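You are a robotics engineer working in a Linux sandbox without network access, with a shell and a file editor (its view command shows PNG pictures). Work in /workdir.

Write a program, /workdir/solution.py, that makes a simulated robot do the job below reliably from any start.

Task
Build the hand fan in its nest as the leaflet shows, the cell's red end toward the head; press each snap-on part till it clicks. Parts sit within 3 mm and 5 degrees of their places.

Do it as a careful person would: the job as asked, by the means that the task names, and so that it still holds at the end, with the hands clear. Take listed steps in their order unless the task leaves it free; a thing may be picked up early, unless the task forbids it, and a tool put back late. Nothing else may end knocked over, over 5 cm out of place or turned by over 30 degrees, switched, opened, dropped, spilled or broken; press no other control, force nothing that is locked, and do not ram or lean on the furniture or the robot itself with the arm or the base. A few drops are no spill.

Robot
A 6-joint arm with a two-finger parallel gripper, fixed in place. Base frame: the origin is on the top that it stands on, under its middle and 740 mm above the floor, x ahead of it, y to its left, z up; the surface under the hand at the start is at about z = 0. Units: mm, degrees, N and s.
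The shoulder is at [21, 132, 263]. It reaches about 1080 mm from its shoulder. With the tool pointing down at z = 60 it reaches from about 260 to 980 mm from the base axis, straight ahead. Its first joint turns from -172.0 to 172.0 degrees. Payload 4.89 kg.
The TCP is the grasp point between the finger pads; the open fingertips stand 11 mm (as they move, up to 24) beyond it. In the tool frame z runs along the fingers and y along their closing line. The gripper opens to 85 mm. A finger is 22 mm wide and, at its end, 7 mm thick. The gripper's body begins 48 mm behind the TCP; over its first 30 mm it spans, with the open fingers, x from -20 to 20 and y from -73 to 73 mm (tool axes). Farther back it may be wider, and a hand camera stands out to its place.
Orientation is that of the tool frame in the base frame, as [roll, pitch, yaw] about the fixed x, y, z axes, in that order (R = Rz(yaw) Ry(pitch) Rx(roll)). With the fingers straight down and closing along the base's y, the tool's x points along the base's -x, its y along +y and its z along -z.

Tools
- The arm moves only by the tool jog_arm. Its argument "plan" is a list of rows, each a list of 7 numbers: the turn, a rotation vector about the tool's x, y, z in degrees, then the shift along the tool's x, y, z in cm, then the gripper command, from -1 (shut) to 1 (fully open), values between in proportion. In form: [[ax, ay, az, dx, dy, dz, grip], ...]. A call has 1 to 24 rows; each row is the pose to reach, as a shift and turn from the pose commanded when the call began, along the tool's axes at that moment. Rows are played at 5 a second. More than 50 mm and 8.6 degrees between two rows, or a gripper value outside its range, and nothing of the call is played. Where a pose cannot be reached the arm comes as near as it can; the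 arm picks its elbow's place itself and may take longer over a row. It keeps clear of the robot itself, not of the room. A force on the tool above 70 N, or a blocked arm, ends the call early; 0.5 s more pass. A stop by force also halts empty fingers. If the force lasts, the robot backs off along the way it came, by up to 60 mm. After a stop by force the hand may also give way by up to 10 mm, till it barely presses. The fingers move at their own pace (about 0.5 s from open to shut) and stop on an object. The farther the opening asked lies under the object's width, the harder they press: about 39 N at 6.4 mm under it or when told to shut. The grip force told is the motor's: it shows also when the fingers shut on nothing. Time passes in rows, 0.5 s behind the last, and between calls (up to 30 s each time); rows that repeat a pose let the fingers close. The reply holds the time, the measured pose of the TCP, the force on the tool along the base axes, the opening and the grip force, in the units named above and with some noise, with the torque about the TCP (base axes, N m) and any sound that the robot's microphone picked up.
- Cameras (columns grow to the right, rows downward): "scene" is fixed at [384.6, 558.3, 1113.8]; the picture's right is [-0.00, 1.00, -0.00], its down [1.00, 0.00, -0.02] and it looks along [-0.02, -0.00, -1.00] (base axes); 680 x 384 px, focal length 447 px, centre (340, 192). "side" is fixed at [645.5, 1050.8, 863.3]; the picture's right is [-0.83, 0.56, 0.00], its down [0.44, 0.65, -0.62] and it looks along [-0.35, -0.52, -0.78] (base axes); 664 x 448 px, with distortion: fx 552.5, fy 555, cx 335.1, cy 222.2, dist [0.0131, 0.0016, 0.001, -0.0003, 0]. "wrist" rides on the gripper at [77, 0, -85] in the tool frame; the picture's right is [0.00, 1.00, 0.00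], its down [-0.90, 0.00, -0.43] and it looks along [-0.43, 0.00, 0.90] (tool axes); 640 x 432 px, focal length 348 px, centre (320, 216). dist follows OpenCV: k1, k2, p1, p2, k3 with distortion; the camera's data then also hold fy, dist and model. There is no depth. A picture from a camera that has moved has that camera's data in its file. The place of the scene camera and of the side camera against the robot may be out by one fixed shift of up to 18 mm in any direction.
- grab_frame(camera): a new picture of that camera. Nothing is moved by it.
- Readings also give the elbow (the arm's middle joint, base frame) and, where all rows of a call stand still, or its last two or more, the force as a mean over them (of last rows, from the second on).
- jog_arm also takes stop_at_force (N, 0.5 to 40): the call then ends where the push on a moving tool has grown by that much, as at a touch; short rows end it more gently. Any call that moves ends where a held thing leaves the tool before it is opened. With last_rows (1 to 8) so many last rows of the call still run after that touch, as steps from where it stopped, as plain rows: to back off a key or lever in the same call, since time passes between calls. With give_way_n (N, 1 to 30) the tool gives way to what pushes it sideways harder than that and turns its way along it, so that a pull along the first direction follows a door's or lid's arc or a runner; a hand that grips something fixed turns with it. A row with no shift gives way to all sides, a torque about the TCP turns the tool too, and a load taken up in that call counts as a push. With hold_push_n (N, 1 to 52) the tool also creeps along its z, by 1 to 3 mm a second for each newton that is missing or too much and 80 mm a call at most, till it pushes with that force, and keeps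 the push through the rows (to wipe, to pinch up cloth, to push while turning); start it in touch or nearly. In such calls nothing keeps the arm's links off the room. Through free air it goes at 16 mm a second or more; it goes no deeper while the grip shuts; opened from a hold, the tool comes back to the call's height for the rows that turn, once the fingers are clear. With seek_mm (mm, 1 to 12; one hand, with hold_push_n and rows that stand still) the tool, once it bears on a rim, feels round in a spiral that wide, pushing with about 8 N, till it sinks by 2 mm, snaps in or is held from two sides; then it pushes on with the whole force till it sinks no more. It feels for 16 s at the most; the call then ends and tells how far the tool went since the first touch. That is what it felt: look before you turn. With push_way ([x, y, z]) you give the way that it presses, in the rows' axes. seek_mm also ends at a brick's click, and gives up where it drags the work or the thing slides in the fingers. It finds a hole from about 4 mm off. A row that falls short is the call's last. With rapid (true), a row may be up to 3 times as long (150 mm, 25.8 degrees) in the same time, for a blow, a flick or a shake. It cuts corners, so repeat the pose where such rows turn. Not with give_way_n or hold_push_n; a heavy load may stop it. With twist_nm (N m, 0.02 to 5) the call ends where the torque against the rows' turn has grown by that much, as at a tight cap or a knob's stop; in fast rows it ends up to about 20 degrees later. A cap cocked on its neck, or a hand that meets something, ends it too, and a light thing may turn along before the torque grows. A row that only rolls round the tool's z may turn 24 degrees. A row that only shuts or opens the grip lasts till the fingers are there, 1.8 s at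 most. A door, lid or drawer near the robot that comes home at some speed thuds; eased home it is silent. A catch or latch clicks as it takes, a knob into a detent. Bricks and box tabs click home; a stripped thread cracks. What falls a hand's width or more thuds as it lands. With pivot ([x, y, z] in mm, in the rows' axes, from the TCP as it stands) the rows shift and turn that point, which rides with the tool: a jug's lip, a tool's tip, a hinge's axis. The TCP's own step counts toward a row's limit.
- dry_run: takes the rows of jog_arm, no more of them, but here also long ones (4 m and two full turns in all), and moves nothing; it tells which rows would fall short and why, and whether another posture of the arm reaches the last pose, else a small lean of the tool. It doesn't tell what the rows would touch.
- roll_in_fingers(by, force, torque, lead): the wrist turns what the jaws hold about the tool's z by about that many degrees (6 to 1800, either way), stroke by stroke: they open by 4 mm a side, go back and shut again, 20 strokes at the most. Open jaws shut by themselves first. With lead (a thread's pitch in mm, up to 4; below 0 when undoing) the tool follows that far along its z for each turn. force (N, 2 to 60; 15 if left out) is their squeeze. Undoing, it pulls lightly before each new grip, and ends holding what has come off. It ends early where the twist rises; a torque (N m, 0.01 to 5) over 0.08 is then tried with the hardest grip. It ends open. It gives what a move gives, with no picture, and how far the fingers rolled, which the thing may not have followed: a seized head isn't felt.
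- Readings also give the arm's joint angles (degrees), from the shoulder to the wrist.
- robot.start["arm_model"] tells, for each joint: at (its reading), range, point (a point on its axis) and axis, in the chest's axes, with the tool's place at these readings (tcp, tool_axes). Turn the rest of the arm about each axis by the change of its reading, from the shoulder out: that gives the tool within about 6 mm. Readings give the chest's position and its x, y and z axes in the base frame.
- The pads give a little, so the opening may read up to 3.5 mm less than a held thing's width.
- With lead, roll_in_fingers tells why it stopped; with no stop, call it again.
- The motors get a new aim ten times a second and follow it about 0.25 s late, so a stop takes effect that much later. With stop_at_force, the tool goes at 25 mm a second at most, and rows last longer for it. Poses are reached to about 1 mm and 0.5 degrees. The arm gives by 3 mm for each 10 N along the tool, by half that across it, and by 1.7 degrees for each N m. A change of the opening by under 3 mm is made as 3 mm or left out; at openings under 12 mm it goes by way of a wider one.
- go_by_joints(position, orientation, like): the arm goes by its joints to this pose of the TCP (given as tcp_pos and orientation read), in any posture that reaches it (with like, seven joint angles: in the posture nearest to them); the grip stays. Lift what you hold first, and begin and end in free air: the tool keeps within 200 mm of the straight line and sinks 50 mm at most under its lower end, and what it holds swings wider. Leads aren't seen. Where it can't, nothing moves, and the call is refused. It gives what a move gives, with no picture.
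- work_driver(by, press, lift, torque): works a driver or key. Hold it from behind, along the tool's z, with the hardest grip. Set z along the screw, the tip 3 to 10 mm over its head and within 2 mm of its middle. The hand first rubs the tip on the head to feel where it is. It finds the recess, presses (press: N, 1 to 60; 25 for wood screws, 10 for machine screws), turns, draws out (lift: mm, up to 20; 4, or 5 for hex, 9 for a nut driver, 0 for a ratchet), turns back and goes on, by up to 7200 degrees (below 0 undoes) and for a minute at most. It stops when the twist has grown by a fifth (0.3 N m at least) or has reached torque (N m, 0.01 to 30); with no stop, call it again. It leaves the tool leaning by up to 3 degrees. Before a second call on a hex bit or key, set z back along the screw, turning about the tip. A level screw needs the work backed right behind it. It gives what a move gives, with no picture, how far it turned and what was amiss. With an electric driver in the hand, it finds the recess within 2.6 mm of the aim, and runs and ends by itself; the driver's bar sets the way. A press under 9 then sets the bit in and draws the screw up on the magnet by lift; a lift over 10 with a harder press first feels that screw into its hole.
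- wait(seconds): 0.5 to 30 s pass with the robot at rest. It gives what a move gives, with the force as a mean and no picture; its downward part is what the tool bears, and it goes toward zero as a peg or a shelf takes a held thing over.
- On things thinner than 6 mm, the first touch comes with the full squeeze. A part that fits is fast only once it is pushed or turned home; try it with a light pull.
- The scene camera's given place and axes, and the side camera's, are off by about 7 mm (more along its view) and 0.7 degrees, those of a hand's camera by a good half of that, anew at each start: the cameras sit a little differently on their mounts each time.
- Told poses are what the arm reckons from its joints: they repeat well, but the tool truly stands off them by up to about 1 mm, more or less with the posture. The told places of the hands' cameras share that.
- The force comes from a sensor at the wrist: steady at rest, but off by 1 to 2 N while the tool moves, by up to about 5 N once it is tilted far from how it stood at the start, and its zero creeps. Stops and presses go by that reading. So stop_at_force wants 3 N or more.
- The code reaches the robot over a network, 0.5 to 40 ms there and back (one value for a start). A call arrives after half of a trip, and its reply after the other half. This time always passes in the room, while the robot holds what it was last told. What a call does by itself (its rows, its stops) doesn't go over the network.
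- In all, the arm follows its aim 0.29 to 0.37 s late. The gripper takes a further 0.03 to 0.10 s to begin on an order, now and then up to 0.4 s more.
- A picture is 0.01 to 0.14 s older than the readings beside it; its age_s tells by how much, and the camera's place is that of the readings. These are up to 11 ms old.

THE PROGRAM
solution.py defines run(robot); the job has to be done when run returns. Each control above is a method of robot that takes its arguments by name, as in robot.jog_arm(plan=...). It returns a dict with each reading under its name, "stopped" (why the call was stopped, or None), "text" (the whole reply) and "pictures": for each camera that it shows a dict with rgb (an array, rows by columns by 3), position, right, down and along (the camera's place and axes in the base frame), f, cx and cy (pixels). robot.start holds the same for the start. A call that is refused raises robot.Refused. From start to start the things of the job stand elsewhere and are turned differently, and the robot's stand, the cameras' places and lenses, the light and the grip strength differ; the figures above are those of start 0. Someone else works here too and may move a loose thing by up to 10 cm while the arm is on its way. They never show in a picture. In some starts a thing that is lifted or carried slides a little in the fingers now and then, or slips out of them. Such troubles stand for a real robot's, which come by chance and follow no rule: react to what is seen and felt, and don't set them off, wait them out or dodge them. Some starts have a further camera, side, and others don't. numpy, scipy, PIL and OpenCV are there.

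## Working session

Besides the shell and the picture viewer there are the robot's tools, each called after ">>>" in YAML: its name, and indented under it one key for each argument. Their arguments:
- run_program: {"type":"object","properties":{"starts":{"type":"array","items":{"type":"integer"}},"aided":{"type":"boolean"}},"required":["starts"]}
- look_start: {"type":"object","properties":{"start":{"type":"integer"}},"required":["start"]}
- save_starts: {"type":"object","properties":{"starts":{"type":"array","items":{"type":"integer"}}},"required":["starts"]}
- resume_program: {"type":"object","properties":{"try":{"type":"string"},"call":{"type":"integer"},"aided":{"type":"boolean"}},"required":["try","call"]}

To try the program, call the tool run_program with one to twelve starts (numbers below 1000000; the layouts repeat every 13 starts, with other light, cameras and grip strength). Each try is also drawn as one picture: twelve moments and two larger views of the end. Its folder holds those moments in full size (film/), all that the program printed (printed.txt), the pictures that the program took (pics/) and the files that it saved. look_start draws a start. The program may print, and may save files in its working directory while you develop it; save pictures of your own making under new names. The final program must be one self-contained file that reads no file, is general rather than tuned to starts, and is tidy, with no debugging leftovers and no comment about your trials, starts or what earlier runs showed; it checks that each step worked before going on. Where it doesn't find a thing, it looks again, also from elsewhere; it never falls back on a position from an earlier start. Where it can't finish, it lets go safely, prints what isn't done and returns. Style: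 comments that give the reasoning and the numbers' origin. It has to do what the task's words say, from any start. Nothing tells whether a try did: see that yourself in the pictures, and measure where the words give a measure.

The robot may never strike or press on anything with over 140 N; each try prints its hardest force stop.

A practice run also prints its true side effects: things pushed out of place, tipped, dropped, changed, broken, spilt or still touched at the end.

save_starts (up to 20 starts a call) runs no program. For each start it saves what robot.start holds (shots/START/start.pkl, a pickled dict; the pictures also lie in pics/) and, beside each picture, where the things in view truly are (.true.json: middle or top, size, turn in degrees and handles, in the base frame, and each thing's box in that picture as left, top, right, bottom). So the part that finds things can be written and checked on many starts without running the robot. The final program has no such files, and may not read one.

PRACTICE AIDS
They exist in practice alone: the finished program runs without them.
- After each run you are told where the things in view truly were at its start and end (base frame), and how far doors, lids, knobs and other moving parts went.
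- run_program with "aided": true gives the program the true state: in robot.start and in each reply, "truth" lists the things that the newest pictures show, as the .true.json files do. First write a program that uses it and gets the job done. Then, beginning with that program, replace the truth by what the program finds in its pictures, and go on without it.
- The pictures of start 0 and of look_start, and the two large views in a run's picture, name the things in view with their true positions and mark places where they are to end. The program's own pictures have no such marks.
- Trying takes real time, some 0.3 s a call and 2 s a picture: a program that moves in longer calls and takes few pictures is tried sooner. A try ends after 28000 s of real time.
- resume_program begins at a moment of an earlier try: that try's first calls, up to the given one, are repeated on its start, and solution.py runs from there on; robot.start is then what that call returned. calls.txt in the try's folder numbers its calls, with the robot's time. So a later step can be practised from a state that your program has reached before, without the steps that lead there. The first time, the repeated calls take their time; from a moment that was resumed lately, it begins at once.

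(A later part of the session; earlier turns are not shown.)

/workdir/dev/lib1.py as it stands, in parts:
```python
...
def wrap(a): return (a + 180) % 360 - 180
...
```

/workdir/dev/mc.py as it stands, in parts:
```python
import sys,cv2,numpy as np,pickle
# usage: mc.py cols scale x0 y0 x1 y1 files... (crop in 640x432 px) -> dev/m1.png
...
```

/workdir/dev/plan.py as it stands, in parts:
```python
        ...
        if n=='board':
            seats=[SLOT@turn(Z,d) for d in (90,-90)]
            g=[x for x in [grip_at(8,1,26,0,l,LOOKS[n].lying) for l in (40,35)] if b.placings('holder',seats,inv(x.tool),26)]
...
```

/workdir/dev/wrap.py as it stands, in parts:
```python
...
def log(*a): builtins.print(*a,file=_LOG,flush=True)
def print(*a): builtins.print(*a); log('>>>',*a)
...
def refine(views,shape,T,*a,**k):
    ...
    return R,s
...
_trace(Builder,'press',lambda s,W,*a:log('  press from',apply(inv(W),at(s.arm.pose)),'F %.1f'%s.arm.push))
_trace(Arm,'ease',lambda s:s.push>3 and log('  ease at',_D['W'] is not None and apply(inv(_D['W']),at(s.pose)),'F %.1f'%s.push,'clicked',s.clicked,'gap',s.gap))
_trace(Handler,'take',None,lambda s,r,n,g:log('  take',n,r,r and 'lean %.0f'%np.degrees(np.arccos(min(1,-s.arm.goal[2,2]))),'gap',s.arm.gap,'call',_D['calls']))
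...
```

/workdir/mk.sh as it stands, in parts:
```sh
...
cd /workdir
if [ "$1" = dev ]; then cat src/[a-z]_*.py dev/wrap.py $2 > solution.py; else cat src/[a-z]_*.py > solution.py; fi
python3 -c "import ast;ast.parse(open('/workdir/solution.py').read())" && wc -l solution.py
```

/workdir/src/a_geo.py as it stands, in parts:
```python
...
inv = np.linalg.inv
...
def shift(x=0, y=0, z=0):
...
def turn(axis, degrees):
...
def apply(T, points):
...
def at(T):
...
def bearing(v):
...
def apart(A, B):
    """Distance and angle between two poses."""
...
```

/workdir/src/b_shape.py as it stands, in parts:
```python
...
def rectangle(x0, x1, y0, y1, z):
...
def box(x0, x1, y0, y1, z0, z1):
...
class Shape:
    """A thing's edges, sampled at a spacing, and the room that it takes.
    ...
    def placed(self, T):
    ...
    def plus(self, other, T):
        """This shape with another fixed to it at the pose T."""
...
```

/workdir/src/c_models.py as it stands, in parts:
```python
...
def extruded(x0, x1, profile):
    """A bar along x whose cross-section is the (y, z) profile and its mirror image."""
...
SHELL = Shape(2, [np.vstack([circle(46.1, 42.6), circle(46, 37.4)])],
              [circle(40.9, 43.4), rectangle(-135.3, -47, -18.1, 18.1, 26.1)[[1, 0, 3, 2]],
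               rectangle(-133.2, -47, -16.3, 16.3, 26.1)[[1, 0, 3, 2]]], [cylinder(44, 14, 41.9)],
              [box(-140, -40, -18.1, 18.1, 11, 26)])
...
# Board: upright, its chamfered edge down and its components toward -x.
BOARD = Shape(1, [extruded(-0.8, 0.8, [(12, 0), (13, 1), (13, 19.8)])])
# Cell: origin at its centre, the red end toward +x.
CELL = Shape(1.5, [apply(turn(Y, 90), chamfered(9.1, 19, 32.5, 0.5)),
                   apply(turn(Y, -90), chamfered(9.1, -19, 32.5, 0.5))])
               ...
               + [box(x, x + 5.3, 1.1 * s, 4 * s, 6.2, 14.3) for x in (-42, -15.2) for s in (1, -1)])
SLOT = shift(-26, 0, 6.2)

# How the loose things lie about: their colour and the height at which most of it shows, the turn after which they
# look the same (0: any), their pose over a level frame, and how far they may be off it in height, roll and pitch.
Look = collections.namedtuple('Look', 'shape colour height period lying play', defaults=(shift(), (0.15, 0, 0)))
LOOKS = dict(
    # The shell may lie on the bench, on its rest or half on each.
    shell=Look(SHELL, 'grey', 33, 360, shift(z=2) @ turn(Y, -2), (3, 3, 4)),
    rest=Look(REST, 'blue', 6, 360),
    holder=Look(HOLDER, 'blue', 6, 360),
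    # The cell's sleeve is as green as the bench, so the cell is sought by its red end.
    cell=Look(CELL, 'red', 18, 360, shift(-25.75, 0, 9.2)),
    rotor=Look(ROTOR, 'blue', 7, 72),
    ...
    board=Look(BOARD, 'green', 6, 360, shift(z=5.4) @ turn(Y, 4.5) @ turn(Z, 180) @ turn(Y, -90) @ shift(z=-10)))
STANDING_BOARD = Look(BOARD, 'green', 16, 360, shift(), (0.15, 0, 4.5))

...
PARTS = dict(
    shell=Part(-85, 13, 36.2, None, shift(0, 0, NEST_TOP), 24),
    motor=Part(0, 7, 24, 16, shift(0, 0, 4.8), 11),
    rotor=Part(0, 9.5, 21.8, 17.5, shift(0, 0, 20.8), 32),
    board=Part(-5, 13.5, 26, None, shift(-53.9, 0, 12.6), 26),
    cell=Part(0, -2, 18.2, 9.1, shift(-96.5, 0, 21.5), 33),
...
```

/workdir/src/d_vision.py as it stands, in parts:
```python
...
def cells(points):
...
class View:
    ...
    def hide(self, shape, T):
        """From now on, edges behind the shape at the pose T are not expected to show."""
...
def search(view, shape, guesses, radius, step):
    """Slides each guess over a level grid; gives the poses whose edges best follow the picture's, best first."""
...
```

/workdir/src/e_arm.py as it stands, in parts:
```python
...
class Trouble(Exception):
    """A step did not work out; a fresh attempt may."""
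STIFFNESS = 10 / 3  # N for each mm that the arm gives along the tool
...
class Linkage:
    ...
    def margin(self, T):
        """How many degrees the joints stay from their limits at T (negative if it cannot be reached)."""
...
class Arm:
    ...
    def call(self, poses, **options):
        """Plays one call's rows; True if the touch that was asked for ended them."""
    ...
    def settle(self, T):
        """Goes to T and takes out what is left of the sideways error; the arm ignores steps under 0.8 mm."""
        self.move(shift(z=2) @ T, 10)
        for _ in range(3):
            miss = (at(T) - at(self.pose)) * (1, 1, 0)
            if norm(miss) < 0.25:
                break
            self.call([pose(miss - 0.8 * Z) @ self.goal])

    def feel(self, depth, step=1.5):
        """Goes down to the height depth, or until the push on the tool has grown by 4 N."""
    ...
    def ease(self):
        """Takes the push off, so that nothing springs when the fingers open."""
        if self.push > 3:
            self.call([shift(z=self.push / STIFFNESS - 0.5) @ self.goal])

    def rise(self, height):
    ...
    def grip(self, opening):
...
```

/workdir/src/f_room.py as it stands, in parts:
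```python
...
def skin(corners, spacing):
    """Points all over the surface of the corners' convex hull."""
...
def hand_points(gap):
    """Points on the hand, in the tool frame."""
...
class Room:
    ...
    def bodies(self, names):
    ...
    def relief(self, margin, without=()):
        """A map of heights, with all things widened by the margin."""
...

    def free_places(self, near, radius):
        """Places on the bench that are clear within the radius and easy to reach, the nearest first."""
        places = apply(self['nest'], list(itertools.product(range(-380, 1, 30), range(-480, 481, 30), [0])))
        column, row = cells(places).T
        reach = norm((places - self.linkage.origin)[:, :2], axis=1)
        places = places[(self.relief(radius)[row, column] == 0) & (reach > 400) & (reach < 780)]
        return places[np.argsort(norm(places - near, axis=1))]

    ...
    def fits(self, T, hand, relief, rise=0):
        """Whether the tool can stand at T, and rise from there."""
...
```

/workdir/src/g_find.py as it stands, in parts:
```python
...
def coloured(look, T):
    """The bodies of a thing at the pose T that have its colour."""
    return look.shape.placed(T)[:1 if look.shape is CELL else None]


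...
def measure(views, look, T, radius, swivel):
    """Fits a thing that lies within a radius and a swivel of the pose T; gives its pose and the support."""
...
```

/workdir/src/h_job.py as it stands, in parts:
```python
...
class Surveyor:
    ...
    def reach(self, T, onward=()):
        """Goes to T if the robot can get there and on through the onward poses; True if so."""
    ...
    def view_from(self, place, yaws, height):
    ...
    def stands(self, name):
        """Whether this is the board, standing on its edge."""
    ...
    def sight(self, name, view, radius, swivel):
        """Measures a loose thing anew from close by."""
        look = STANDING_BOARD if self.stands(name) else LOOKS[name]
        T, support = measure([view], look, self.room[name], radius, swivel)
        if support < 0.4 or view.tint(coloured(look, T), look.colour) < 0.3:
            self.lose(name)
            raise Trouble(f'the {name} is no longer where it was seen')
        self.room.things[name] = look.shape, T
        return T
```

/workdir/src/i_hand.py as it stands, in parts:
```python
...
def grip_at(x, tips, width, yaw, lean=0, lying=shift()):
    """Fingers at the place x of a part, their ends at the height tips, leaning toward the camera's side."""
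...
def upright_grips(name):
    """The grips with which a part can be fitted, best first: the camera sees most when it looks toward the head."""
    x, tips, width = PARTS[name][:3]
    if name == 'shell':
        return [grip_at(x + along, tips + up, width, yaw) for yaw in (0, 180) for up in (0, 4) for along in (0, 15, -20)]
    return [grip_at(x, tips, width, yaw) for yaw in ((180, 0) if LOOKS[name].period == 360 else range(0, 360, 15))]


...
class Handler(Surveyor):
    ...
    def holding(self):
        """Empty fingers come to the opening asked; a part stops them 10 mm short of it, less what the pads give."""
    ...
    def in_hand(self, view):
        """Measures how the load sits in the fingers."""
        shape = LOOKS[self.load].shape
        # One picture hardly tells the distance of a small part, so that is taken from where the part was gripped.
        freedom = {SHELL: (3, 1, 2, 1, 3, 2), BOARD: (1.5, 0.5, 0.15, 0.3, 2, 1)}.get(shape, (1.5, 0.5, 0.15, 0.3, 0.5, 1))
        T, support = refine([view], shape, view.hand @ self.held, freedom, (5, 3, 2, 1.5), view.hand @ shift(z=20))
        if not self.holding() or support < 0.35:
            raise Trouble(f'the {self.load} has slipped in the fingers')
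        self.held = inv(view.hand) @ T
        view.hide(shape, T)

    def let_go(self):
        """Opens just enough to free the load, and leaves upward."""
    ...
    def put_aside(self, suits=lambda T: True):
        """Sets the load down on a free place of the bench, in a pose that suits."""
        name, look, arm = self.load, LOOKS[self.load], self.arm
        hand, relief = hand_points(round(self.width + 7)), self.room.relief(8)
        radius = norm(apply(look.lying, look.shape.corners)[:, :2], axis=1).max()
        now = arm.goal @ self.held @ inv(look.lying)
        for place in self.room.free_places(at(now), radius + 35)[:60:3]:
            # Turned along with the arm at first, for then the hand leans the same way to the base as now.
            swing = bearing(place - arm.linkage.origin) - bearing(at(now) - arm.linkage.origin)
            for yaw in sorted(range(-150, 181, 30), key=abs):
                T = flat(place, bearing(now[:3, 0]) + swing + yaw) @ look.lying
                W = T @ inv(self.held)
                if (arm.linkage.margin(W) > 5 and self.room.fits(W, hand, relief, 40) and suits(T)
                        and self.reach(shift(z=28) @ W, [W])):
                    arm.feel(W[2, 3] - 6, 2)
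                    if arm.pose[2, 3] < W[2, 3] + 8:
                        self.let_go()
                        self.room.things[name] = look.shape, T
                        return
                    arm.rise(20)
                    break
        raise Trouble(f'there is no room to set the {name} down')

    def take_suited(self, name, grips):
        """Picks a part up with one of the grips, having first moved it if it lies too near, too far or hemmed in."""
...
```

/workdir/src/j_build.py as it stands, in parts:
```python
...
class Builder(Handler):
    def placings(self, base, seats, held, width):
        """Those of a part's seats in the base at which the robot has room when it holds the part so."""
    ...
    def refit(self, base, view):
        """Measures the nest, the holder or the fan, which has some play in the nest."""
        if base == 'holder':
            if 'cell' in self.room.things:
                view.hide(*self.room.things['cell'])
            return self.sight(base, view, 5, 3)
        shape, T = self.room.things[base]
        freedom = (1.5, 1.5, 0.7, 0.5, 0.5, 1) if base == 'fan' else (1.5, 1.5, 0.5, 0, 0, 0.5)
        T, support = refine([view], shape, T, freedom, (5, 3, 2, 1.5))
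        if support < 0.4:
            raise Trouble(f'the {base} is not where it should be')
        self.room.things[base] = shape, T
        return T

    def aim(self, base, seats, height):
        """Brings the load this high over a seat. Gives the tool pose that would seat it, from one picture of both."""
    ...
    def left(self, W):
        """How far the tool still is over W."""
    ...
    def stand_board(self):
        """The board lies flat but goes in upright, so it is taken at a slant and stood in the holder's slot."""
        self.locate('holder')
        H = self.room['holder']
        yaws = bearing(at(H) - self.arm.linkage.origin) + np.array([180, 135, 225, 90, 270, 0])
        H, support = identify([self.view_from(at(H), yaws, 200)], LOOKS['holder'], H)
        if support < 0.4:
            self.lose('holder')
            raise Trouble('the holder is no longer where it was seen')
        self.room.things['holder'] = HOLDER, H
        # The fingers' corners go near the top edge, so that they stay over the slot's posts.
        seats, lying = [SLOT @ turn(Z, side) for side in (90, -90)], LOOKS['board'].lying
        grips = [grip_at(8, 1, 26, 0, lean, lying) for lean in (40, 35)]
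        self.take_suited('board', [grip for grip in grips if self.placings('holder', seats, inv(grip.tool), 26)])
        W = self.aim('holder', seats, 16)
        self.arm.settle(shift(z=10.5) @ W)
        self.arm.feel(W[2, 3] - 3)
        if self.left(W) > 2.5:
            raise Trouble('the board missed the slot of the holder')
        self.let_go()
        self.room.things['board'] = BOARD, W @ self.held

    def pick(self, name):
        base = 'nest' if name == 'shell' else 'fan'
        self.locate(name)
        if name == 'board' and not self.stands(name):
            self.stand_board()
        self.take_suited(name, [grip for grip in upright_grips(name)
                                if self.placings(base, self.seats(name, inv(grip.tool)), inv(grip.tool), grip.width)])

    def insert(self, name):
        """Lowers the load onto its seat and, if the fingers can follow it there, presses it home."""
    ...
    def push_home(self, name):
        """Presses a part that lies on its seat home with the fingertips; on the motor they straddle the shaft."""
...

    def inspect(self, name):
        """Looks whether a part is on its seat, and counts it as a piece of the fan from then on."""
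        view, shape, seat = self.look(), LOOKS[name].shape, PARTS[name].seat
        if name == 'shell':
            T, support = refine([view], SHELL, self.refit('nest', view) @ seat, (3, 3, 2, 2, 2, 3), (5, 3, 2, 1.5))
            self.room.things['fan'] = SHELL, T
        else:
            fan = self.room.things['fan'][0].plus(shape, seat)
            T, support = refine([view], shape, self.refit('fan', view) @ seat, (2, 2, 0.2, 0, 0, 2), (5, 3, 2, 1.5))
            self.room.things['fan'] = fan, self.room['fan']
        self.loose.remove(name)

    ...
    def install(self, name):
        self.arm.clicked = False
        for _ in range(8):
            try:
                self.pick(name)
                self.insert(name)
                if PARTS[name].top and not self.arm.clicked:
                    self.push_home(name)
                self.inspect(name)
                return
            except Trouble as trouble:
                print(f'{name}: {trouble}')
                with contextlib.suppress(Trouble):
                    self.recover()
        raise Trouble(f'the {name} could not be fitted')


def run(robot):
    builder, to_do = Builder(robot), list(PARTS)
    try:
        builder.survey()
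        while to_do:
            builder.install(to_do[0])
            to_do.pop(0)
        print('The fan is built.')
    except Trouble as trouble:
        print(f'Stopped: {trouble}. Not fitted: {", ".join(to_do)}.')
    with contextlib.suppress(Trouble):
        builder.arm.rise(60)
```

View /workdir/dev/m1.png

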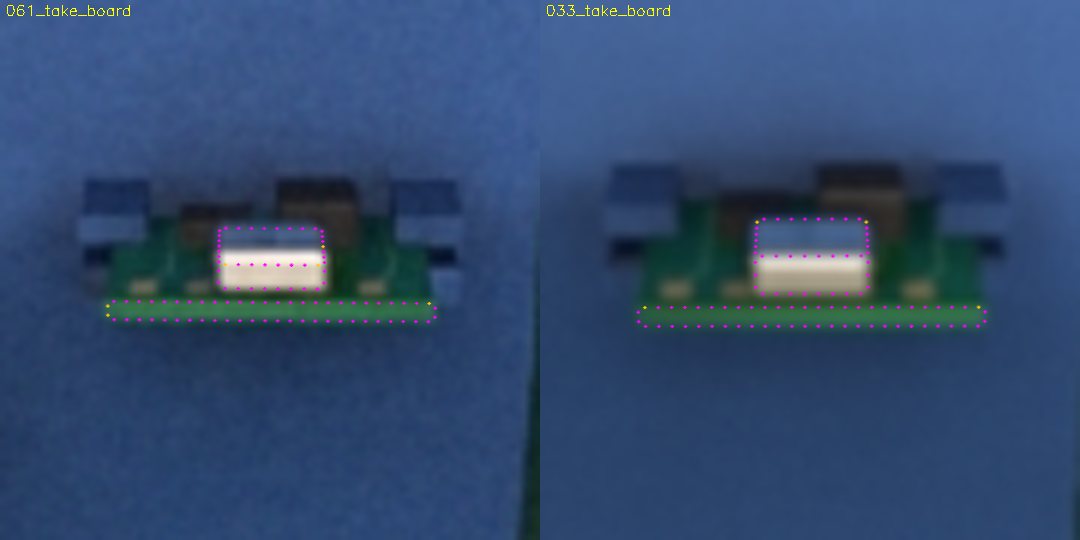

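```bash
cd /workdir && python3 - <<'E'
def edit(f,*pairs):
    s=open(f).read()
    for a,b in pairs:
        assert a in s,(f,a[:60]); s=s.replace(a,b)
    open(f,'w').write(s)
open('dev/ed.py','w').write('''def edit(f,*pairs):
    f='/workdir/'+f; s=open(f).read()
    for a,b in pairs:
        if isinstance(a,tuple):
            i=s.index(a[0]); j=s.index(a[1],i) if a[1] else len(s); s=s[:i]+b+s[j:]
        else:
            assert a in s,(f,a[:60]); s=s.replace(a,b)
    open(f,'w').write(s)
''')
E
python3 - <<'E'
import sys; sys.path.insert(0,'/workdir/dev')
from ed import edit
edit('src/c_models.py',
("""BOARD = Shape(1, [extruded(-0.8, 0.8, [(12, 0), (13, 1), (13, 19.8)])])
""","""SOCKET = box(-4, -0.8, -4.25, 4.25, 11.2, 17.6)
BOARD = Shape(1, [extruded(-0.8, 0.8, [(12, 0), (13, 1), (13, 19.8)]), SOCKET], screens=[box(-5, -0.8, -8, 8, 2, 8)])
# Of a board that stands in a slot, only the top edge and the socket under it show clearly.
BOARD_TOP = Shape(1, [SOCKET], [rectangle(-0.8, 0.8, -13, 13, 19.8)], BOARD.bodies[:1])
"""),
("""# look the same (0: any), their pose over a level frame, and how far they may be off it in height, roll and pitch.
Look = collections.namedtuple('Look', 'shape colour height period lying play', defaults=(shift(), (0.15, 0, 0)))
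""","""# look the same (0: any), their pose over a level frame, how far they may be off it in height, roll and pitch, and
# the piece that has the colour, if not all of it has.
Look = collections.namedtuple('Look', 'shape colour height period lying play patch',
                              defaults=(shift(), (0.15, 0, 0), None))
"""),
("shift(-25.75, 0, 9.2)),","shift(-25.75, 0, 9.2), patch=CELL.bodies[0]),"),
("STANDING_BOARD = Look(BOARD, 'green', 16, 360, shift(), (0.15, 0, 4.5))","STANDING_BOARD = Look(BOARD_TOP, 'grey', 18, 360, patch=rectangle(-4, -0.8, -4.25, 4.25, 17.6))"))
edit('src/g_find.py',("return look.shape.placed(T)[:1 if look.shape is CELL else None]","return look.shape.placed(T) if look.patch is None else [apply(T, look.patch)]"))
edit('src/e_arm.py',("20, 156","20, 160"),
("""        if self.push > 3:
            self.call([shift(z=self.push / STIFFNESS - 0.5) @ self.goal])
""","""        for _ in range(3):
            if self.push > 4:
                self.call([shift(z=self.push / STIFFNESS) @ self.goal])
"""))
edit('src/h_job.py',
(("        look = STANDING_BOARD if self.stands(name)","        if support < 0.4 or view.tint"),"""        look, T = LOOKS[name], self.room[name]
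        if self.stands(name):
            # Its foot is in the holder's slot, in which it leans by a few degrees.
            look, foot = STANDING_BOARD, self.sight('holder', view, radius, 3) @ SLOT
            foot = min((foot @ turn(Z, side) for side in (90, -90)), key=lambda foot: apart(foot, T)[1])
            T = search(view, look.shape, [foot @ turn(Y, pitch) for pitch in range(-8, 9, 2)], 0, 1)[0]
            T, support = refine([view], look.shape, T, (0.2, 2, 0.1, 0, 5, 2), (4, 3, 2, 1.5))
        else:
            if name == 'holder' and 'cell' in self.room.things:
                view.hide(*self.room.things['cell'])
            T, support = measure([view], look, T, radius, swivel)
"""))
edit('src/f_room.py',
("""    def free_places(self, near, radius):
        \"\"\"Places on the bench that are clear within the radius and easy to reach, the nearest first.\"\"\"""","""    def free_places(self, near):
        \"\"\"Places on the bench that are clear all round and easy to reach, the nearest first.\"\"\""""),
("self.relief(radius)[row, column]","self.relief(50)[row, column]"))
edit('src/i_hand.py',
("""        return [grip_at(x + along, tips + up, width, yaw) for yaw in (0, 180) for up in (0, 4) for along in (0, 15, -20)]
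""","""        return [grip_at(x + along, tips + up, width, yaw, lean)
                for yaw in (0, 180) for lean in (0, 8, -8) for up in (0, 4) for along in (0, 15, -20)]
"""),
(("        T, support = refine([view], shape, view.hand @ self.held","        if not self.holding() or support"),"""        # The thin shell gives in the grip, and all of it gets narrower.
        squash = np.diag([1, self.arm.gap / self.width if shape is SHELL else 1, 1, 1])
        T, support = refine([view], shape, view.hand @ self.held @ squash, freedom, (5, 3, 2, 1.5), view.hand @ shift(z=20))
"""),
("self.held = inv(view.hand) @ T\n","self.held = inv(view.hand) @ T @ inv(squash)\n"),
(("        hand, relief = hand_points(round(self.width + 7)), self.room.relief(8)","        now = arm.goal"),"""        hand, relief = hand_points(round(self.width + 7)), self.room.relief(25)
        outline = np.vstack([skin(body, 20) for body in look.shape.bodies])
"""),
("self.room.free_places(at(now), radius + 35)[:60:3]","self.room.free_places(at(now))[::2]"),
("""                if (arm.linkage.margin(W) > 5 and self.room.fits(W, hand, relief, 40) and suits(T)
                        and self.reach(shift(z=28) @ W, [W])):""","""                column, row = cells(apply(T, outline)).T
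                if (not relief[row, column].any() and arm.linkage.margin(W) > 8 and self.room.fits(W, hand, relief, 40)
                        and suits(T) and self.reach(shift(z=28) @ W, [W])):"""))
edit('src/j_build.py',
("""            if 'cell' in self.room.things:
                view.hide(*self.room.things['cell'])
""",""),
(("        # The fingers' corners go near","    def pick(self"),"""        # The fingers' corners go near the top edge, so that they stay over the slot's posts.
        grips = [grip_at(8, 1, 26, 0, lean, LOOKS['board'].lying) for lean in (40, 35)]
        self.take_suited('board', [grip for grip in grips if self.placings('holder', SLOTS, inv(grip.tool), 26)])
        self.slot_board()

    def slot_board(self):
        W = self.aim('holder', SLOTS, 16)
        self.arm.settle(shift(z=10.5) @ W)
        self.arm.feel(W[2, 3] - 3)
        if self.left(W) > 2.5:
            raise Trouble('the board missed the slot of the holder')
        self.let_go()
        self.room.things['board'] = BOARD, W @ self.held

"""),
(("    def inspect(self, name):","def run(robot)"),'''    def on_seat(self, name):
        """Looks whether the part lies on its seat, to within half of what the task allows."""
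        look, seat = STANDING_BOARD if name == 'board' else LOOKS[name], PARTS[name].seat
        base = 'nest' if name == 'shell' else 'fan'
        yaws = bearing(self.room[base][:3, 0]) + np.array([180, 160, 200, 0])
        view = self.view_from(apply(self.room[base] @ seat, (-40 if name == 'shell' else 0, 0, 0)), yaws, 195)
        seat = self.refit(base, view) @ seat
        guesses = [seat @ turn(Z, yaw) for yaw in (range(0, 72, 4) if name == 'rotor' else [0])]
        freedom = (3, 3, 2, 2, 2, 3) if name == 'shell' else (2, 2, 0.2, 0, 0, 3)
        T, support = refine([view], look.shape, search(view, look.shape, guesses, 2, 0.5)[0], freedom, (4, 3, 2, 1.5))
        if name == 'shell':
            self.room.things['fan'] = SHELL, T
        distance, angle = apart(T, seat)
        return support > 0.5 and distance < 2 and (angle < 3.5 or look.period < 360)

    def recover(self):
        """Gets the hand free after a step has failed."""
        arm = self.arm
        arm.ease()
        if self.load and not self.holding():
            self.lost[self.load], self.load = at(arm.pose) * (1, 1, 0), None
        if not self.load:
            arm.grip(max(arm.opening, arm.gap + 4))
        arm.rise(30)

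    def unload(self):
        """Puts the load where it can be taken afresh."""
        if self.load == 'board' and self.held[2, 2] < -0.9:
            self.slot_board()
        elif self.load:
            self.put_aside()

    def install(self, name):
        arm, part = self.arm, PARTS[name]
        arm.clicked = False
        for _ in range(8):
            try:
                self.unload()
                self.pick(name)
                self.insert(name)
                if part.top and not arm.clicked:
                    self.push_home(name)
                if not (arm.clicked if part.top else self.on_seat(name)):
                    raise Trouble(f'the {name} is not home')
                break
            except Trouble as trouble:
                print(f'{name}: {trouble}')
                with contextlib.suppress(Trouble):
                    self.recover()
        else:
            raise Trouble(f'the {name} could not be fitted')
        self.loose.remove(name)
        if name != 'shell':
            shape, T = self.room.things['fan']
            self.room.things['fan'] = shape.plus(BOARD_TOP if name == 'board' else LOOKS[name].shape, part.seat), T

    def leave(self):
        """Ends with the hand empty and clear; a load that is left over is lowered till it bears."""
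        with contextlib.suppress(Trouble):
            self.unload()
        with contextlib.suppress(Trouble):
            if self.load:
                self.arm.feel(0, 3)
                self.let_go()
            self.arm.rise(60)


'''),
("""    with contextlib.suppress(Trouble):
        builder.arm.rise(60)
""","    builder.leave()\n"))
edit('src/c_models.py',("SLOT = shift(-26, 0, 6.2)\n","SLOTS = [shift(-26, 0, 6.2) @ turn(Z, side) for side in (90, -90)]\n"))
edit('src/h_job.py',("""            look, foot = STANDING_BOARD, self.sight('holder', view, radius, 3) @ SLOT
            foot = min((foot @ turn(Z, side) for side in (90, -90)), key=lambda foot: apart(foot, T)[1])
""","""            look, H = STANDING_BOARD, self.sight('holder', view, radius, 3)
            foot = min((H @ slot for slot in SLOTS), key=lambda foot: apart(foot, T)[1])
"""))
edit('dev/wrap.py',("s.push>3 and log","s.push>15 and log"))
E
sed -i 's/seats=\[SLOT@turn(Z,d) for d in (90,-90)\]/seats=SLOTS/' dev/plan.py; ./mk.sh dev
cat > dev/lg.sh <<'E'
#!/bin/bash
# short log: lg.sh run [from-part]
grep -v "fit sight\|truth in hand\|fit refit\|fit find\|take .* False" /workdir/runs/$1/log.txt | sed -n "/== ${2:-shell}/,\$p" | sed -E 's/\[ ?-?[0-9. -]+\] yaw [-0-9.]+ tilt \[[^]]*\] moved/moved/; s/ +/ /g' | cut -c1-${3:-150}
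E
chmod +x dev/lg.sh
```

```text
1492 solution.py
```

>>> run_program:
  starts: [14,17,13,15]
  aided: true

```text
start 14: the program ran to its end; ended at 1041 s after 834 calls; force stops 0; side effects: none; picture: runs/030_start14/film.png
truly, at the start (base frame, mm): rear shell middle [405.0, -42.0, 23.0], turned -69.0 degrees; circuit board middle [777.0, -448.0, 3.0], turned 113.0 degrees; fan motor middle [352.0, 98.0, 12.0], turned -170.0 degrees; small rotor middle [198.0, 54.0, 8.0], turned 135.0 degrees; battery cell middle [653.0, -418.0, 15.0], turned -57.0 degrees; handle cover middle [681.0, -296.0, 10.0], turned -121.0 degrees; speed knob middle [839.0, -423.0, 5.0], turned -144.0 degrees; tail loop middle [380.0, -298.0, 12.0], turned -138.0 degrees; front guard middle [426.0, -411.0, 6.0], turned 59.0 degrees; hub cap middle [747.0, -210.0, 5.0], turned -102.0 degrees; shell rest middle [404.0, -108.0, 8.0], turned -15.0 degrees; hand fan leaflet middle [787.0, 7.0, 133.0], turned -46.0 degrees
truly, at the end (base frame, mm): rear shell middle [589.0, -189.0, 33.0], turned -45.0 degrees; circuit board middle [582.0, -195.0, 35.0], turned -45.0 degrees; fan motor middle [622.0, -155.0, 29.0], turned 29.0 degrees; small rotor middle [623.0, -155.0, 41.0], turned -32.0 degrees; battery cell middle [554.0, -224.0, 34.0], turned -44.0 degrees; handle cover middle [558.0, -220.0, 45.0], turned -45.0 degrees; speed knob middle [562.0, -214.0, 56.0], turned 37.0 degrees; tail loop middle [380.0, -298.0, 12.0], turned -138.0 degrees; front guard middle [426.0, -411.0, 6.0], turned 59.0 degrees; hub cap middle [747.0, -210.0, 5.0], turned -102.0 degrees; cell holder middle [641.0, -399.0, 7.0], turned -57.0 degrees
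motor: the motor is no longer where it was seen
knob: stopped in row 12: the held thing left the tool; the commanded pose is now the measured one
knob: the knob is not home
knob: the knob is not to be seen
knob: the knob is not to be seen
knob: the knob is not to be seen
knob: the knob is not to be seen
knob: the knob is not to be seen
knob: the knob is not to be seen
Stopped: the knob could not be fitted. Not fitted: knob, tail, guard, cap.

start 17: the program ran to its end; ended at 852 s after 658 calls; force stops 0; side effects: none; picture: runs/030_start17/film.png
truly, at the start (base frame, mm): rear shell middle [179.0, 393.0, 24.0], turned 85.0 degrees; circuit board middle [231.0, 768.0, 3.0], turned 88.0 degrees; fan motor middle [422.0, 623.0, 12.0], turned -30.0 degrees; small rotor middle [168.0, 267.0, 8.0], turned 84.0 degrees; battery cell middle [345.0, 734.0, 15.0], turned 97.0 degrees; handle cover middle [132.0, 698.0, 10.0], turned 98.0 degrees; speed knob middle [398.0, 843.0, 5.0], turned -32.0 degrees; tail loop middle [400.0, 307.0, 12.0], turned -49.0 degrees; front guard middle [148.0, 858.0, 7.0], turned 176.0 degrees; hub cap middle [480.0, 600.0, 5.0], turned 44.0 degrees; shell rest middle [246.0, 396.0, 8.0], turned 96.0 degrees
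truly, at the end (base frame, mm): rear shell middle [217.0, 550.0, 33.0], turned 90.0 degrees; circuit board middle [226.0, 550.0, 35.0], turned 90.0 degrees; fan motor middle [170.0, 550.0, 29.0], turned -30.0 degrees; small rotor middle [169.0, 550.0, 41.0], turned 76.0 degrees; battery cell middle [267.0, 550.0, 33.0], turned 90.0 degrees; handle cover middle [261.0, 550.0, 45.0], turned 90.0 degrees; speed knob middle [241.0, 550.0, 54.0], turned -33.0 degrees; tail loop middle [323.0, 548.0, 24.0], turned 90.0 degrees; front guard middle [148.0, 858.0, 7.0], turned 176.0 degrees; hub cap middle [480.0, 600.0, 5.0], turned 44.0 degrees; hand fan leaflet middle [-53.0, 547.0, 133.0], turned 89.0 degrees; shell rest middle [246.0, 396.0, 8.0], turned 96.0 degrees
rotor: stopped in row 5: the held thing left the tool; the commanded pose is now the measured one
knob: the knob does not go in
tail: the tail does not go in
tail: the tail is not home
tail: the tail is not to be seen
tail: the tail is not to be seen
tail: the tail is not to be seen
tail: the hand cannot get at the tail
tail: the hand cannot get at the tail
tail: the hand cannot get at the tail
Stopped: the tail could not be fitted. Not fitted: tail, guard, cap.

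start 13: the program ran to its end; ended at 520 s after 399 calls; force stops 0; side effects: none; picture: runs/030_start13/film.png
truly, at the start (base frame, mm): rear shell middle [216.0, 358.0, 24.0], turned -29.0 degrees; circuit board middle [422.0, 613.0, 3.0], turned 177.0 degrees; fan motor middle [414.0, 485.0, 12.0], turned 98.0 degrees; small rotor middle [394.0, 196.0, 8.0], turned 158.0 degrees; battery cell middle [303.0, 720.0, 15.0], turned 99.0 degrees; handle cover middle [197.0, 677.0, 10.0], turned 91.0 degrees; speed knob middle [216.0, 937.0, 5.0], turned 101.0 degrees; tail loop middle [325.0, 50.0, 12.0], turned 68.0 degrees; front guard middle [75.0, 749.0, 7.0], turned 120.0 degrees; hub cap middle [202.0, 764.0, 5.0], turned 63.0 degrees
truly, at the end (base frame, mm): rear shell middle [216.0, 500.0, 33.0], turned 90.0 degrees; circuit board middle [225.0, 500.0, 35.0], turned 90.0 degrees; fan motor middle [168.0, 500.0, 29.0], turned 98.0 degrees; small rotor middle [168.0, 500.0, 41.0], turned 118.0 degrees; battery cell middle [265.0, 500.0, 34.0], turned 90.0 degrees; handle cover middle [259.0, 500.0, 45.0], turned 90.0 degrees; speed knob middle [239.0, 500.0, 54.0], turned 101.0 degrees; tail loop middle [315.0, 501.0, 36.0], turned 90.0 degrees; front guard middle [168.0, 500.0, 57.0], turned 120.0 degrees; hub cap middle [168.0, 500.0, 60.0], turned 63.0 degrees; hand fan leaflet middle [-30.0, 456.0, 133.0], turned 82.0 degrees; shell rest middle [248.0, 330.0, 8.0], turned 90.0 degrees; cell holder middle [306.0, 698.0, 7.0], turned 99.0 degrees
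cell: the cell does not go in
The fan is built.

start 15: the program ran to its end; ended at 392 s after 257 calls; force stops 0; side effects: none; picture: runs/030_start15/film.png
truly, at the start (base frame, mm): rear shell middle [316.0, 385.0, 23.0], turned -162.0 degrees; circuit board middle [346.0, 723.0, 3.0], turned -71.0 degrees; fan motor middle [474.0, 203.0, 12.0], turned 19.0 degrees; small rotor middle [242.0, 206.0, 8.0], turned 116.0 degrees; battery cell middle [278.0, 683.0, 15.0], turned 90.0 degrees; handle cover middle [174.0, 667.0, 10.0], turned -77.0 degrees; speed knob middle [91.0, 616.0, 5.0], turned -36.0 degrees; tail loop middle [124.0, 188.0, 12.0], turned -83.0 degrees; front guard middle [38.0, 772.0, 7.0], turned -161.0 degrees; hub cap middle [184.0, 802.0, 5.0], turned 7.0 degrees
truly, at the end (base frame, mm): rear shell middle [166.0, 500.0, 33.0], turned 90.0 degrees; circuit board middle [255.0, 637.0, 9.0], turned -93.0 degrees; fan motor middle [118.0, 500.0, 29.0], turned -11.0 degrees; small rotor middle [117.0, 501.0, 41.0], turned 61.0 degrees; battery cell middle [273.0, 683.0, 15.0], turned 86.0 degrees; handle cover middle [174.0, 667.0, 10.0], turned -77.0 degrees; speed knob middle [91.0, 616.0, 5.0], turned -36.0 degrees; tail loop middle [124.0, 188.0, 12.0], turned -83.0 degrees; front guard middle [38.0, 772.0, 7.0], turned -161.0 degrees; hub cap middle [184.0, 802.0, 5.0], turned 7.0 degrees; cell holder middle [272.0, 661.0, 7.0], turned 86.0 degrees; shell rest middle [197.0, 330.0, 8.0], turned 90.0 degrees; hand fan leaflet middle [-63.0, 453.0, 133.0], turned 84.0 degrees
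board: the board missed the slot of the holder
board: the board is no longer where it was seen
board: the board is no longer where it was seen
board: the board is no longer where it was seen
board: the board is no longer where it was seen
board: the board is no longer where it was seen
board: the board is no longer where it was seen
board: the fingers did not get hold of the board
Stopped: the board could not be fitted. Not fitted: board, cell, cover, knob, tail, guard, cap.
```

```bash
cd /workdir; dev/lg.sh 030_start13 board; echo; echo ------14; dev/lg.sh 030_start14 board | head -48
```

```text
== board call 112 t 182.1
 take board True lean 40 gap 26.1 call 124
 fit in_hand BOARD ['026'] moved [-0.18 0.06 0.14 -0.71 0.5 -0.5 ] sup 0.80 
 take board True lean 1 gap 26.1 call 142
 fit in_hand BOARD ['029'] moved [ 0.17 -0.17 -0.04 -0.01 -0.12 -0.03] sup 0.76 
 press from [-0.11 -0.6 -0.23] F 1.1
 ease at [ 0.29 -1. 0.87] F 45.5 clicked False gap 26.1
 fit on_seat BOARD_TOP ['030'] moved [0.12 0.11 0.03 0. 0. 0.24] sup 0.80 
== cell call 170 t 252.4
 take cell True lean 0 gap 18.0 call 178
 fit in_hand CELL ['033'] moved [-0.2 -0.1 -0.04 -0.01 0.21 -0.58] sup 0.80 
>>> cell: the cell does not go in
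 put aside [423.29 584.51 68. ]
 take cell True lean 0 gap 18.0 call 200
 fit in_hand CELL ['036'] moved [ 0.08 -0.09 -0.05 -0.01 0.07 -0.45] sup 0.78 
 push_home
 press from [ 0.38 -0.51 -4.13] F 0.0
 #217 STOP None HEARD snap F [-0.2, 0.5, 3.5] gap 0.0 tcp [265.2, 501.0, 67.1]
== cover call 218 t 306.3
 take cover True lean 0 gap 36.0 call 226
 fit in_hand COVER ['039'] moved [ 0.14 -0.15 -0.14 0.01 -0.28 -0.07] sup 0.84 
 press from [ 0.06 0.16 -3.78] F -1.0
 #240 STOP None HEARD snap F [-4.0, -3.2, 16.8] gap 36.0 tcp [259.6, 500.4, 60.5]
 ease at [-0.37 0.06 -0.38] F 16.6 clicked True gap 36.0
== knob call 243 t 332.2
 take knob True lean 15 gap 15.6 call 252
 put aside [189.12 678.53 64.1 ]
 take knob True lean 0 gap 15.6 call 266
 fit in_hand KNOB ['044'] moved [ 0.03 0.34 -0.09 -0.02 -0.68 -0.04] sup 0.63 
 press from [-0.23 0.19 -5.31] F -0.3
 #281 STOP None HEARD snap F [-3.4, -3.6, 16.0] gap 15.6 tcp [239.1, 500.2, 74.7]
 ease at [-0.31 -0.11 -1.01] F 15.5 clicked True gap 15.6
== tail call 285 t 390.5
 take tail True lean 25 gap 34.5 call 294
 put aside [471.27 72.56 65.6 ]
 take tail True lean 0 gap 34.5 call 307
 fit in_hand TAIL ['049'] moved [ 0.38 0.06 0.44 -0.03 -0.77 0.13] sup 0.71 
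 press from [ -0.03 -0.52 -13.2 ] F 0.9
 #335 STOP None HEARD snap F [-3.1, -4.4, 25.9] gap 34.5 tcp [316.1, 500.6, 51.2]
 ease at [-0.32 0.41 -0.7 ] F 26.0 clicked True gap 34.5
== guard call 339 t 455.1
 take guard True lean 0 gap 23.7 call 348
 fit in_hand GUARD ['052'] moved [ 0.11 0.1 0.01 -0.14 0.03 -0.05] sup 0.75 
 press from [-0.08 -0.21 -1.91] F 0.4
 #363 STOP None HEARD snap F [-5.1, -6.6, 35.0] gap 23.7 tcp [168.3, 500.3, 80.6]
 ease at [ 0.41 -0.21 -0.5 ] F 34.5 clicked True gap 23.7
== cap call 367 t 487.0
 take cap True lean 0 gap 31.5 call 375
 fit in_hand CAP ['055'] moved [ 0.18 0.08 -0.1 -0.07 -0.2 -0.05] sup 0.79 
 press from [ 0.58 0. -7.82] F 0.5
 #394 STOP None HEARD snap F [-3.0, -3.2, 23.8] gap 31.5 tcp [169.0, 500.2, 81.1]
 ease at [-0.21 -0.19 -0.62] F 23.7 clicked True gap 31.5
>>> The fan is built.
mount [-1.79 1. 3.85 0.02 -0.03 0.17] time 519.8 cpu 44 pictures 55 calls 399

------14
== board call 172 t 265.1
 take board True lean 0 gap 26.1 call 183
 put aside [ 629.93 -529.96 61.2 ]
 take board True lean 35 gap 26.1 call 196
 fit in_hand BOARD ['037'] moved [-0.2 -0.54 0.02 -1.12 1.24 -0.66] sup 0.75 
 take board True lean 1 gap 26.1 call 212
 fit in_hand BOARD ['040'] moved [ 0.92 0.08 0.09 -0.04 -1.36 -0.29] sup 0.76 
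 press from [ -0.01 0.16 -11.24] F -0.1
 ease at [-0.11 -0.71 -0.34] F 41.0 clicked False gap 26.1
 fit on_seat BOARD_TOP ['041'] moved [-0.21 0.18 0.03 -0. -0. 0.08] sup 0.80 
== cell call 245 t 343.9
 take cell True lean 0 gap 18.0 call 253
 fit in_hand CELL ['044'] moved [-0.01 -0.02 -0.1 0.06 -0.11 -0.16] sup 0.78 
 push_home
 press from [ 0.17 0.43 -4.24] F 0.8
 #267 STOP None HEARD snap F [0.2, 0.2, 2.9] gap 0.0 tcp [553.9, -223.5, 67.1]
== cover call 268 t 369.1
 take cover True lean 0 gap 36.0 call 276
 fit in_hand COVER ['047'] moved [ 0.39 0.09 -0.06 -0.03 -0.3 -0.01] sup 0.89 
 press from [-0.79 -0.27 -1.63] F 0.5
 #290 STOP None HEARD snap F [-7.1, 3.9, 21.5] gap 36.0 tcp [558.9, -219.6, 60.1]
 ease at [-0.87 -0.34 -0.04] F 21.7 clicked True gap 36.0
== knob call 293 t 394.9
 take knob True lean 0 gap 15.7 call 302
 #304 STOP stopped in row 12: the held thing left the tool; the commanded pose is now the measured one HEARD None F [0.7, -0.3, -0.4] gap 6.1 tcp [756
>>> knob: stopped in row 12: the held thing left the tool; the commanded pose is now the measured one
 find knob True [ 794.74 -274.63 0.01] yaw 0.0 tilt [0. 0.]
 take knob True lean 0 gap 17.7 call 317
 fit in_hand KNOB ['053'] moved [-0.38 -0.17 0.07 0.09 0.14 -0.36] sup 0.44 
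 press from [ 0.04 -0.34 -6.98] F 0.5
 ease at [-0.03 -0.55 -6.68] F 15.1 clicked False gap 17.7
 #329 STOP stopped in row 10: it sank and bears again, or is held from two sides; the commanded pose is now the measured one HEARD None F [-0.5, 0.0, 
 press from [ 8.14 3.32 -0.72] F 1.1
 ease at [7.94 1.54 2.58] F 52.1 clicked False gap 10.4
 push_home
 press from [-0.61 -1.16 -6.51] F 0.7
 ease at [ -4.22 -1.88 -11.61] F 57.3 clicked False gap 0.0
>>> knob: the knob is not home
 find knob False False
 find knob False False
 find knob False False
 find knob False False
 find knob False False
 find knob False False
>>> knob: the knob is not to be seen
 find knob False False
 find knob False False
>>> knob: the knob is not to be seen
```

```bash
cd /workdir && dev/lg.sh 030_start17 knob | head -42; echo -----15; sed -n '/== board/,$p' runs/030_start15/log.txt | sed -E 's/ +/ /g' | cut -c1-170 | head -22
```

```text
== knob call 256 t 330.5
 take knob True lean 0 gap 15.6 call 264
 fit in_hand KNOB ['044'] moved [ 0.1 0.06 -0.16 0.09 -0.73 0.18] sup 0.73 
 press from [-0.12 -0.1 -6.03] F 0.1
 #276 STOP stopped in row 10: it sank and bears again, or is held from two sides; the commanded pose is now the measured one HEARD None F [-1.8, 2.1, 
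 press from [ 1.21 1.49 -4.13] F 0.7
 ease at [ 1.1 0.69 -3.23] F 16.6 clicked False gap 15.6
>>> knob: the knob does not go in
 put aside [250.65 669.74 62.9 ]
 take knob True lean 0 gap 15.6 call 297
 fit in_hand KNOB ['047'] moved [ 0.05 0.03 -0.08 0.08 -0.6 0.1 ] sup 0.75 
 press from [-0.48 -0.49 -5.79] F -0.4
 ease at [-0.28 -0.59 -5.59] F 15.3 clicked False gap 15.6
 #311 STOP stopped in row 10: it sank and bears again, or is held from two sides; the commanded pose is now the measured one HEARD None F [1.1, 0.8, 1
 press from [-2.07 0.62 -3. ] F 0.4
 #319 STOP None HEARD snap F [-0.6, -3.4, 24.4] gap 15.6 tcp [239.1, 549.9, 76.1]
 ease at [-1.08 0.31 -1.19] F 23.8 clicked True gap 15.6
== tail call 324 t 410.2
 take tail True lean 0 gap 34.3 call 332
 fit in_hand TAIL ['050'] moved [-0.01 0.07 0.11 0.06 0.22 -0.05] sup 0.65 
 press from [ 0.39 0.42 -15.64] F 0.4
 ease at [ 0.78 -0.38 -15.64] F 16.5 clicked False gap 34.3
 #352 STOP stopped in row 10: it sank and bears again, or is held from two sides; the commanded pose is now the measured one HEARD None F [-0.2, 0.1, 
 press from [-0.92 -0.77 -3.55] F 2.1
>>> tail: the tail does not go in
 put aside [438.51 541.34 66.1 ]
 take tail True lean 0 gap 34.3 call 372
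 fit in_hand TAIL ['053'] moved [-0.58 0.06 0.11 0.08 0.24 -0.7 ] sup 0.60 
 press from [ 0.58 0.34 -10.94] F 0.8
 #392 STOP stopped in row 10: it sank and bears again, or is held from two sides; the commanded pose is now the measured one HEARD None F [-0.5, 0.6, 
 press from [3.46 2.23 3.11] F -0.4
 push_home
 press from [ 0.1 -0.19 2.37] F 0.5
>>> tail: the tail is not home
 find tail False False
 find tail False False
 find tail False False
 find tail False False
 find tail False False
 find tail False False
>>> tail: the tail is not to be seen
 find tail False False
-----15
== board call 135 t 228.5
 fit sight BOARD ['027'] [333.95 719.06 6.35] yaw 19.6 tilt [132.18 -0. ] moved [-0.06 0. -2.23 -0.41 0. 0.03] sup 0.56 tint 0.83
 fit sight BOARD ['028'] [332.11 718.37 6.48] yaw 20.5 tilt [-132.18 -0. ] moved [-0.02 0.04 -1.97 0.93 0. -0.07] sup 0.60 tint 0.71
 take board True lean 35 gap 26.1 call 146
 truth in hand [ 3.92 0.48 26.36] yaw 270 tilt 172
 fit in_hand BOARD ['029'] [277.74 634.49 21.81] yaw 0.0 tilt [ 0.03 -1.15] moved [ 0.4 -0.03 -0.26 0.03 -1.15 0.05] sup 0.60 
 fit sight HOLDER ['029'] [278.44 660.32 -0.17] yaw 89.8 tilt [0. 0.] moved [-0.23 -0.82 -0.14 0. 0. -0.12] sup 0.73 tint 0.82
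>>> board: the board missed the slot of the holder
 put aside [393.6 617.28 62.4 ]
 fit sight BOARD ['031'] [373.72 615.22 6.18] yaw -17.0 tilt [132.18 -0. ] moved [ 0.47 5.1 6.08 -8.19 0. 0.64] sup 0.19 tint 0.00
>>> board: the board is no longer where it was seen
 find board True [389.3 682.07 6.2 ] yaw -0.5 tilt [132.18 -0. ]
 fit sight BOARD ['034'] [387.01 682.27 6.29] yaw -2.8 tilt [132.18 -0. ] moved [-0.09 -0.18 -2.29 -2.22 0. 0.17] sup 0.58 tint 0.82
 fit sight BOARD ['035'] [383.66 682.2 6.43] yaw -2.8 tilt [132.18 -0. ] moved [-0.12 0.23 -3.35 0.01 0. -0. ] sup 0.48 tint 0.63
 take board True lean 40 gap 26.1 call 182
 truth in hand [ 6.19 0.7 26.96] yaw 270 tilt 171
 fit in_hand BOARD ['036'] [276.91 634.42 21.51] yaw -179.9 tilt [ 0.47 -1.31] moved [ 0.44 0.28 -0.28 0.42 -1.12 0.29] sup 0.41 
 fit sight HOLDER ['036'] [277.41 660.49 -0.29] yaw 90.0 tilt [0. 0.] moved [ 0.03 0.04 -0.12 0. 0. 0.04] sup 0.81 tint 0.80
 fit sight HOLDER ['037'] [277.89 660.26 -0.12] yaw 89.9 tilt [0. 0.] moved [-0.23 -0.48 0.17 0. 0. -0.11] sup 0.73 tint 0.80
 fit sight BOARD_TOP ['037'] [277.75 634.23 6.1 ] yaw -179.3 tilt [-0.09 -5.68] moved [ 0.08 0.03 0.01 -0. 0.32 0.87] sup 0.42 
>>> board: the board is no longer where it was seen
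 find board True [255.8 629.6 12.38] yaw 1.7 tilt [132.18 -0. ]
```

```bash
cd /workdir && ls runs/030_start14 runs/030_start17 | grep -E "(knob|tail).*jpg" | head -30 | tr '\n' ' '; python3 dev/mc.py 4 3 270 190 370 310 runs/030_start14/048*.pkl runs/030_start14/049*.pkl runs/030_start14/052*.pkl runs/030_start14/053*.pkl runs/030_start17/043*.jpg runs/030_start17/044*.jpg runs/030_start17/047*.jpg runs/030_start13/044*.jpg
```

```text
048_take_knob.jpg 049_take_knob.jpg 051_take_knob.jpg 052_take_knob.jpg 053_aim_knob.jpg 042_take_knob.jpg 043_take_knob.jpg 044_aim_knob.jpg 045_take_knob.jpg 046_take_knob.jpg 047_aim_knob.jpg 048_take_tail.jpg 049_take_tail.jpg 050_aim_tail.jpg 051_take_tail.jpg 052_take_tail.jpg 053_aim_tail.jpg 
```

View /workdir/dev/m1.png

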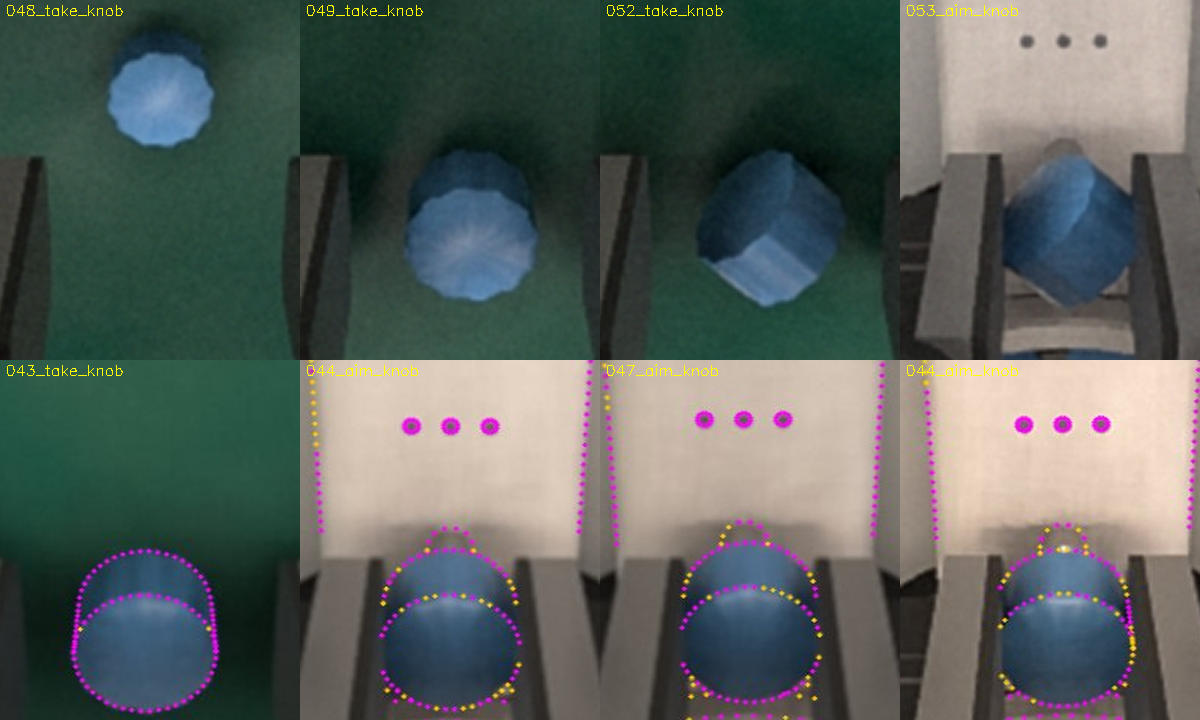

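```bash
cd /workdir && python3 dev/mc.py 4 3 270 170 370 290 runs/030_start15/027*.pkl runs/030_start15/028*.pkl runs/030_start15/034*.pkl runs/030_start15/035*.pkl runs/030_start13/024*.pkl runs/030_start13/025*.pkl runs/030_start14/035*.jpg runs/030_start14/036*.jpg
```

```text
(no output)
```

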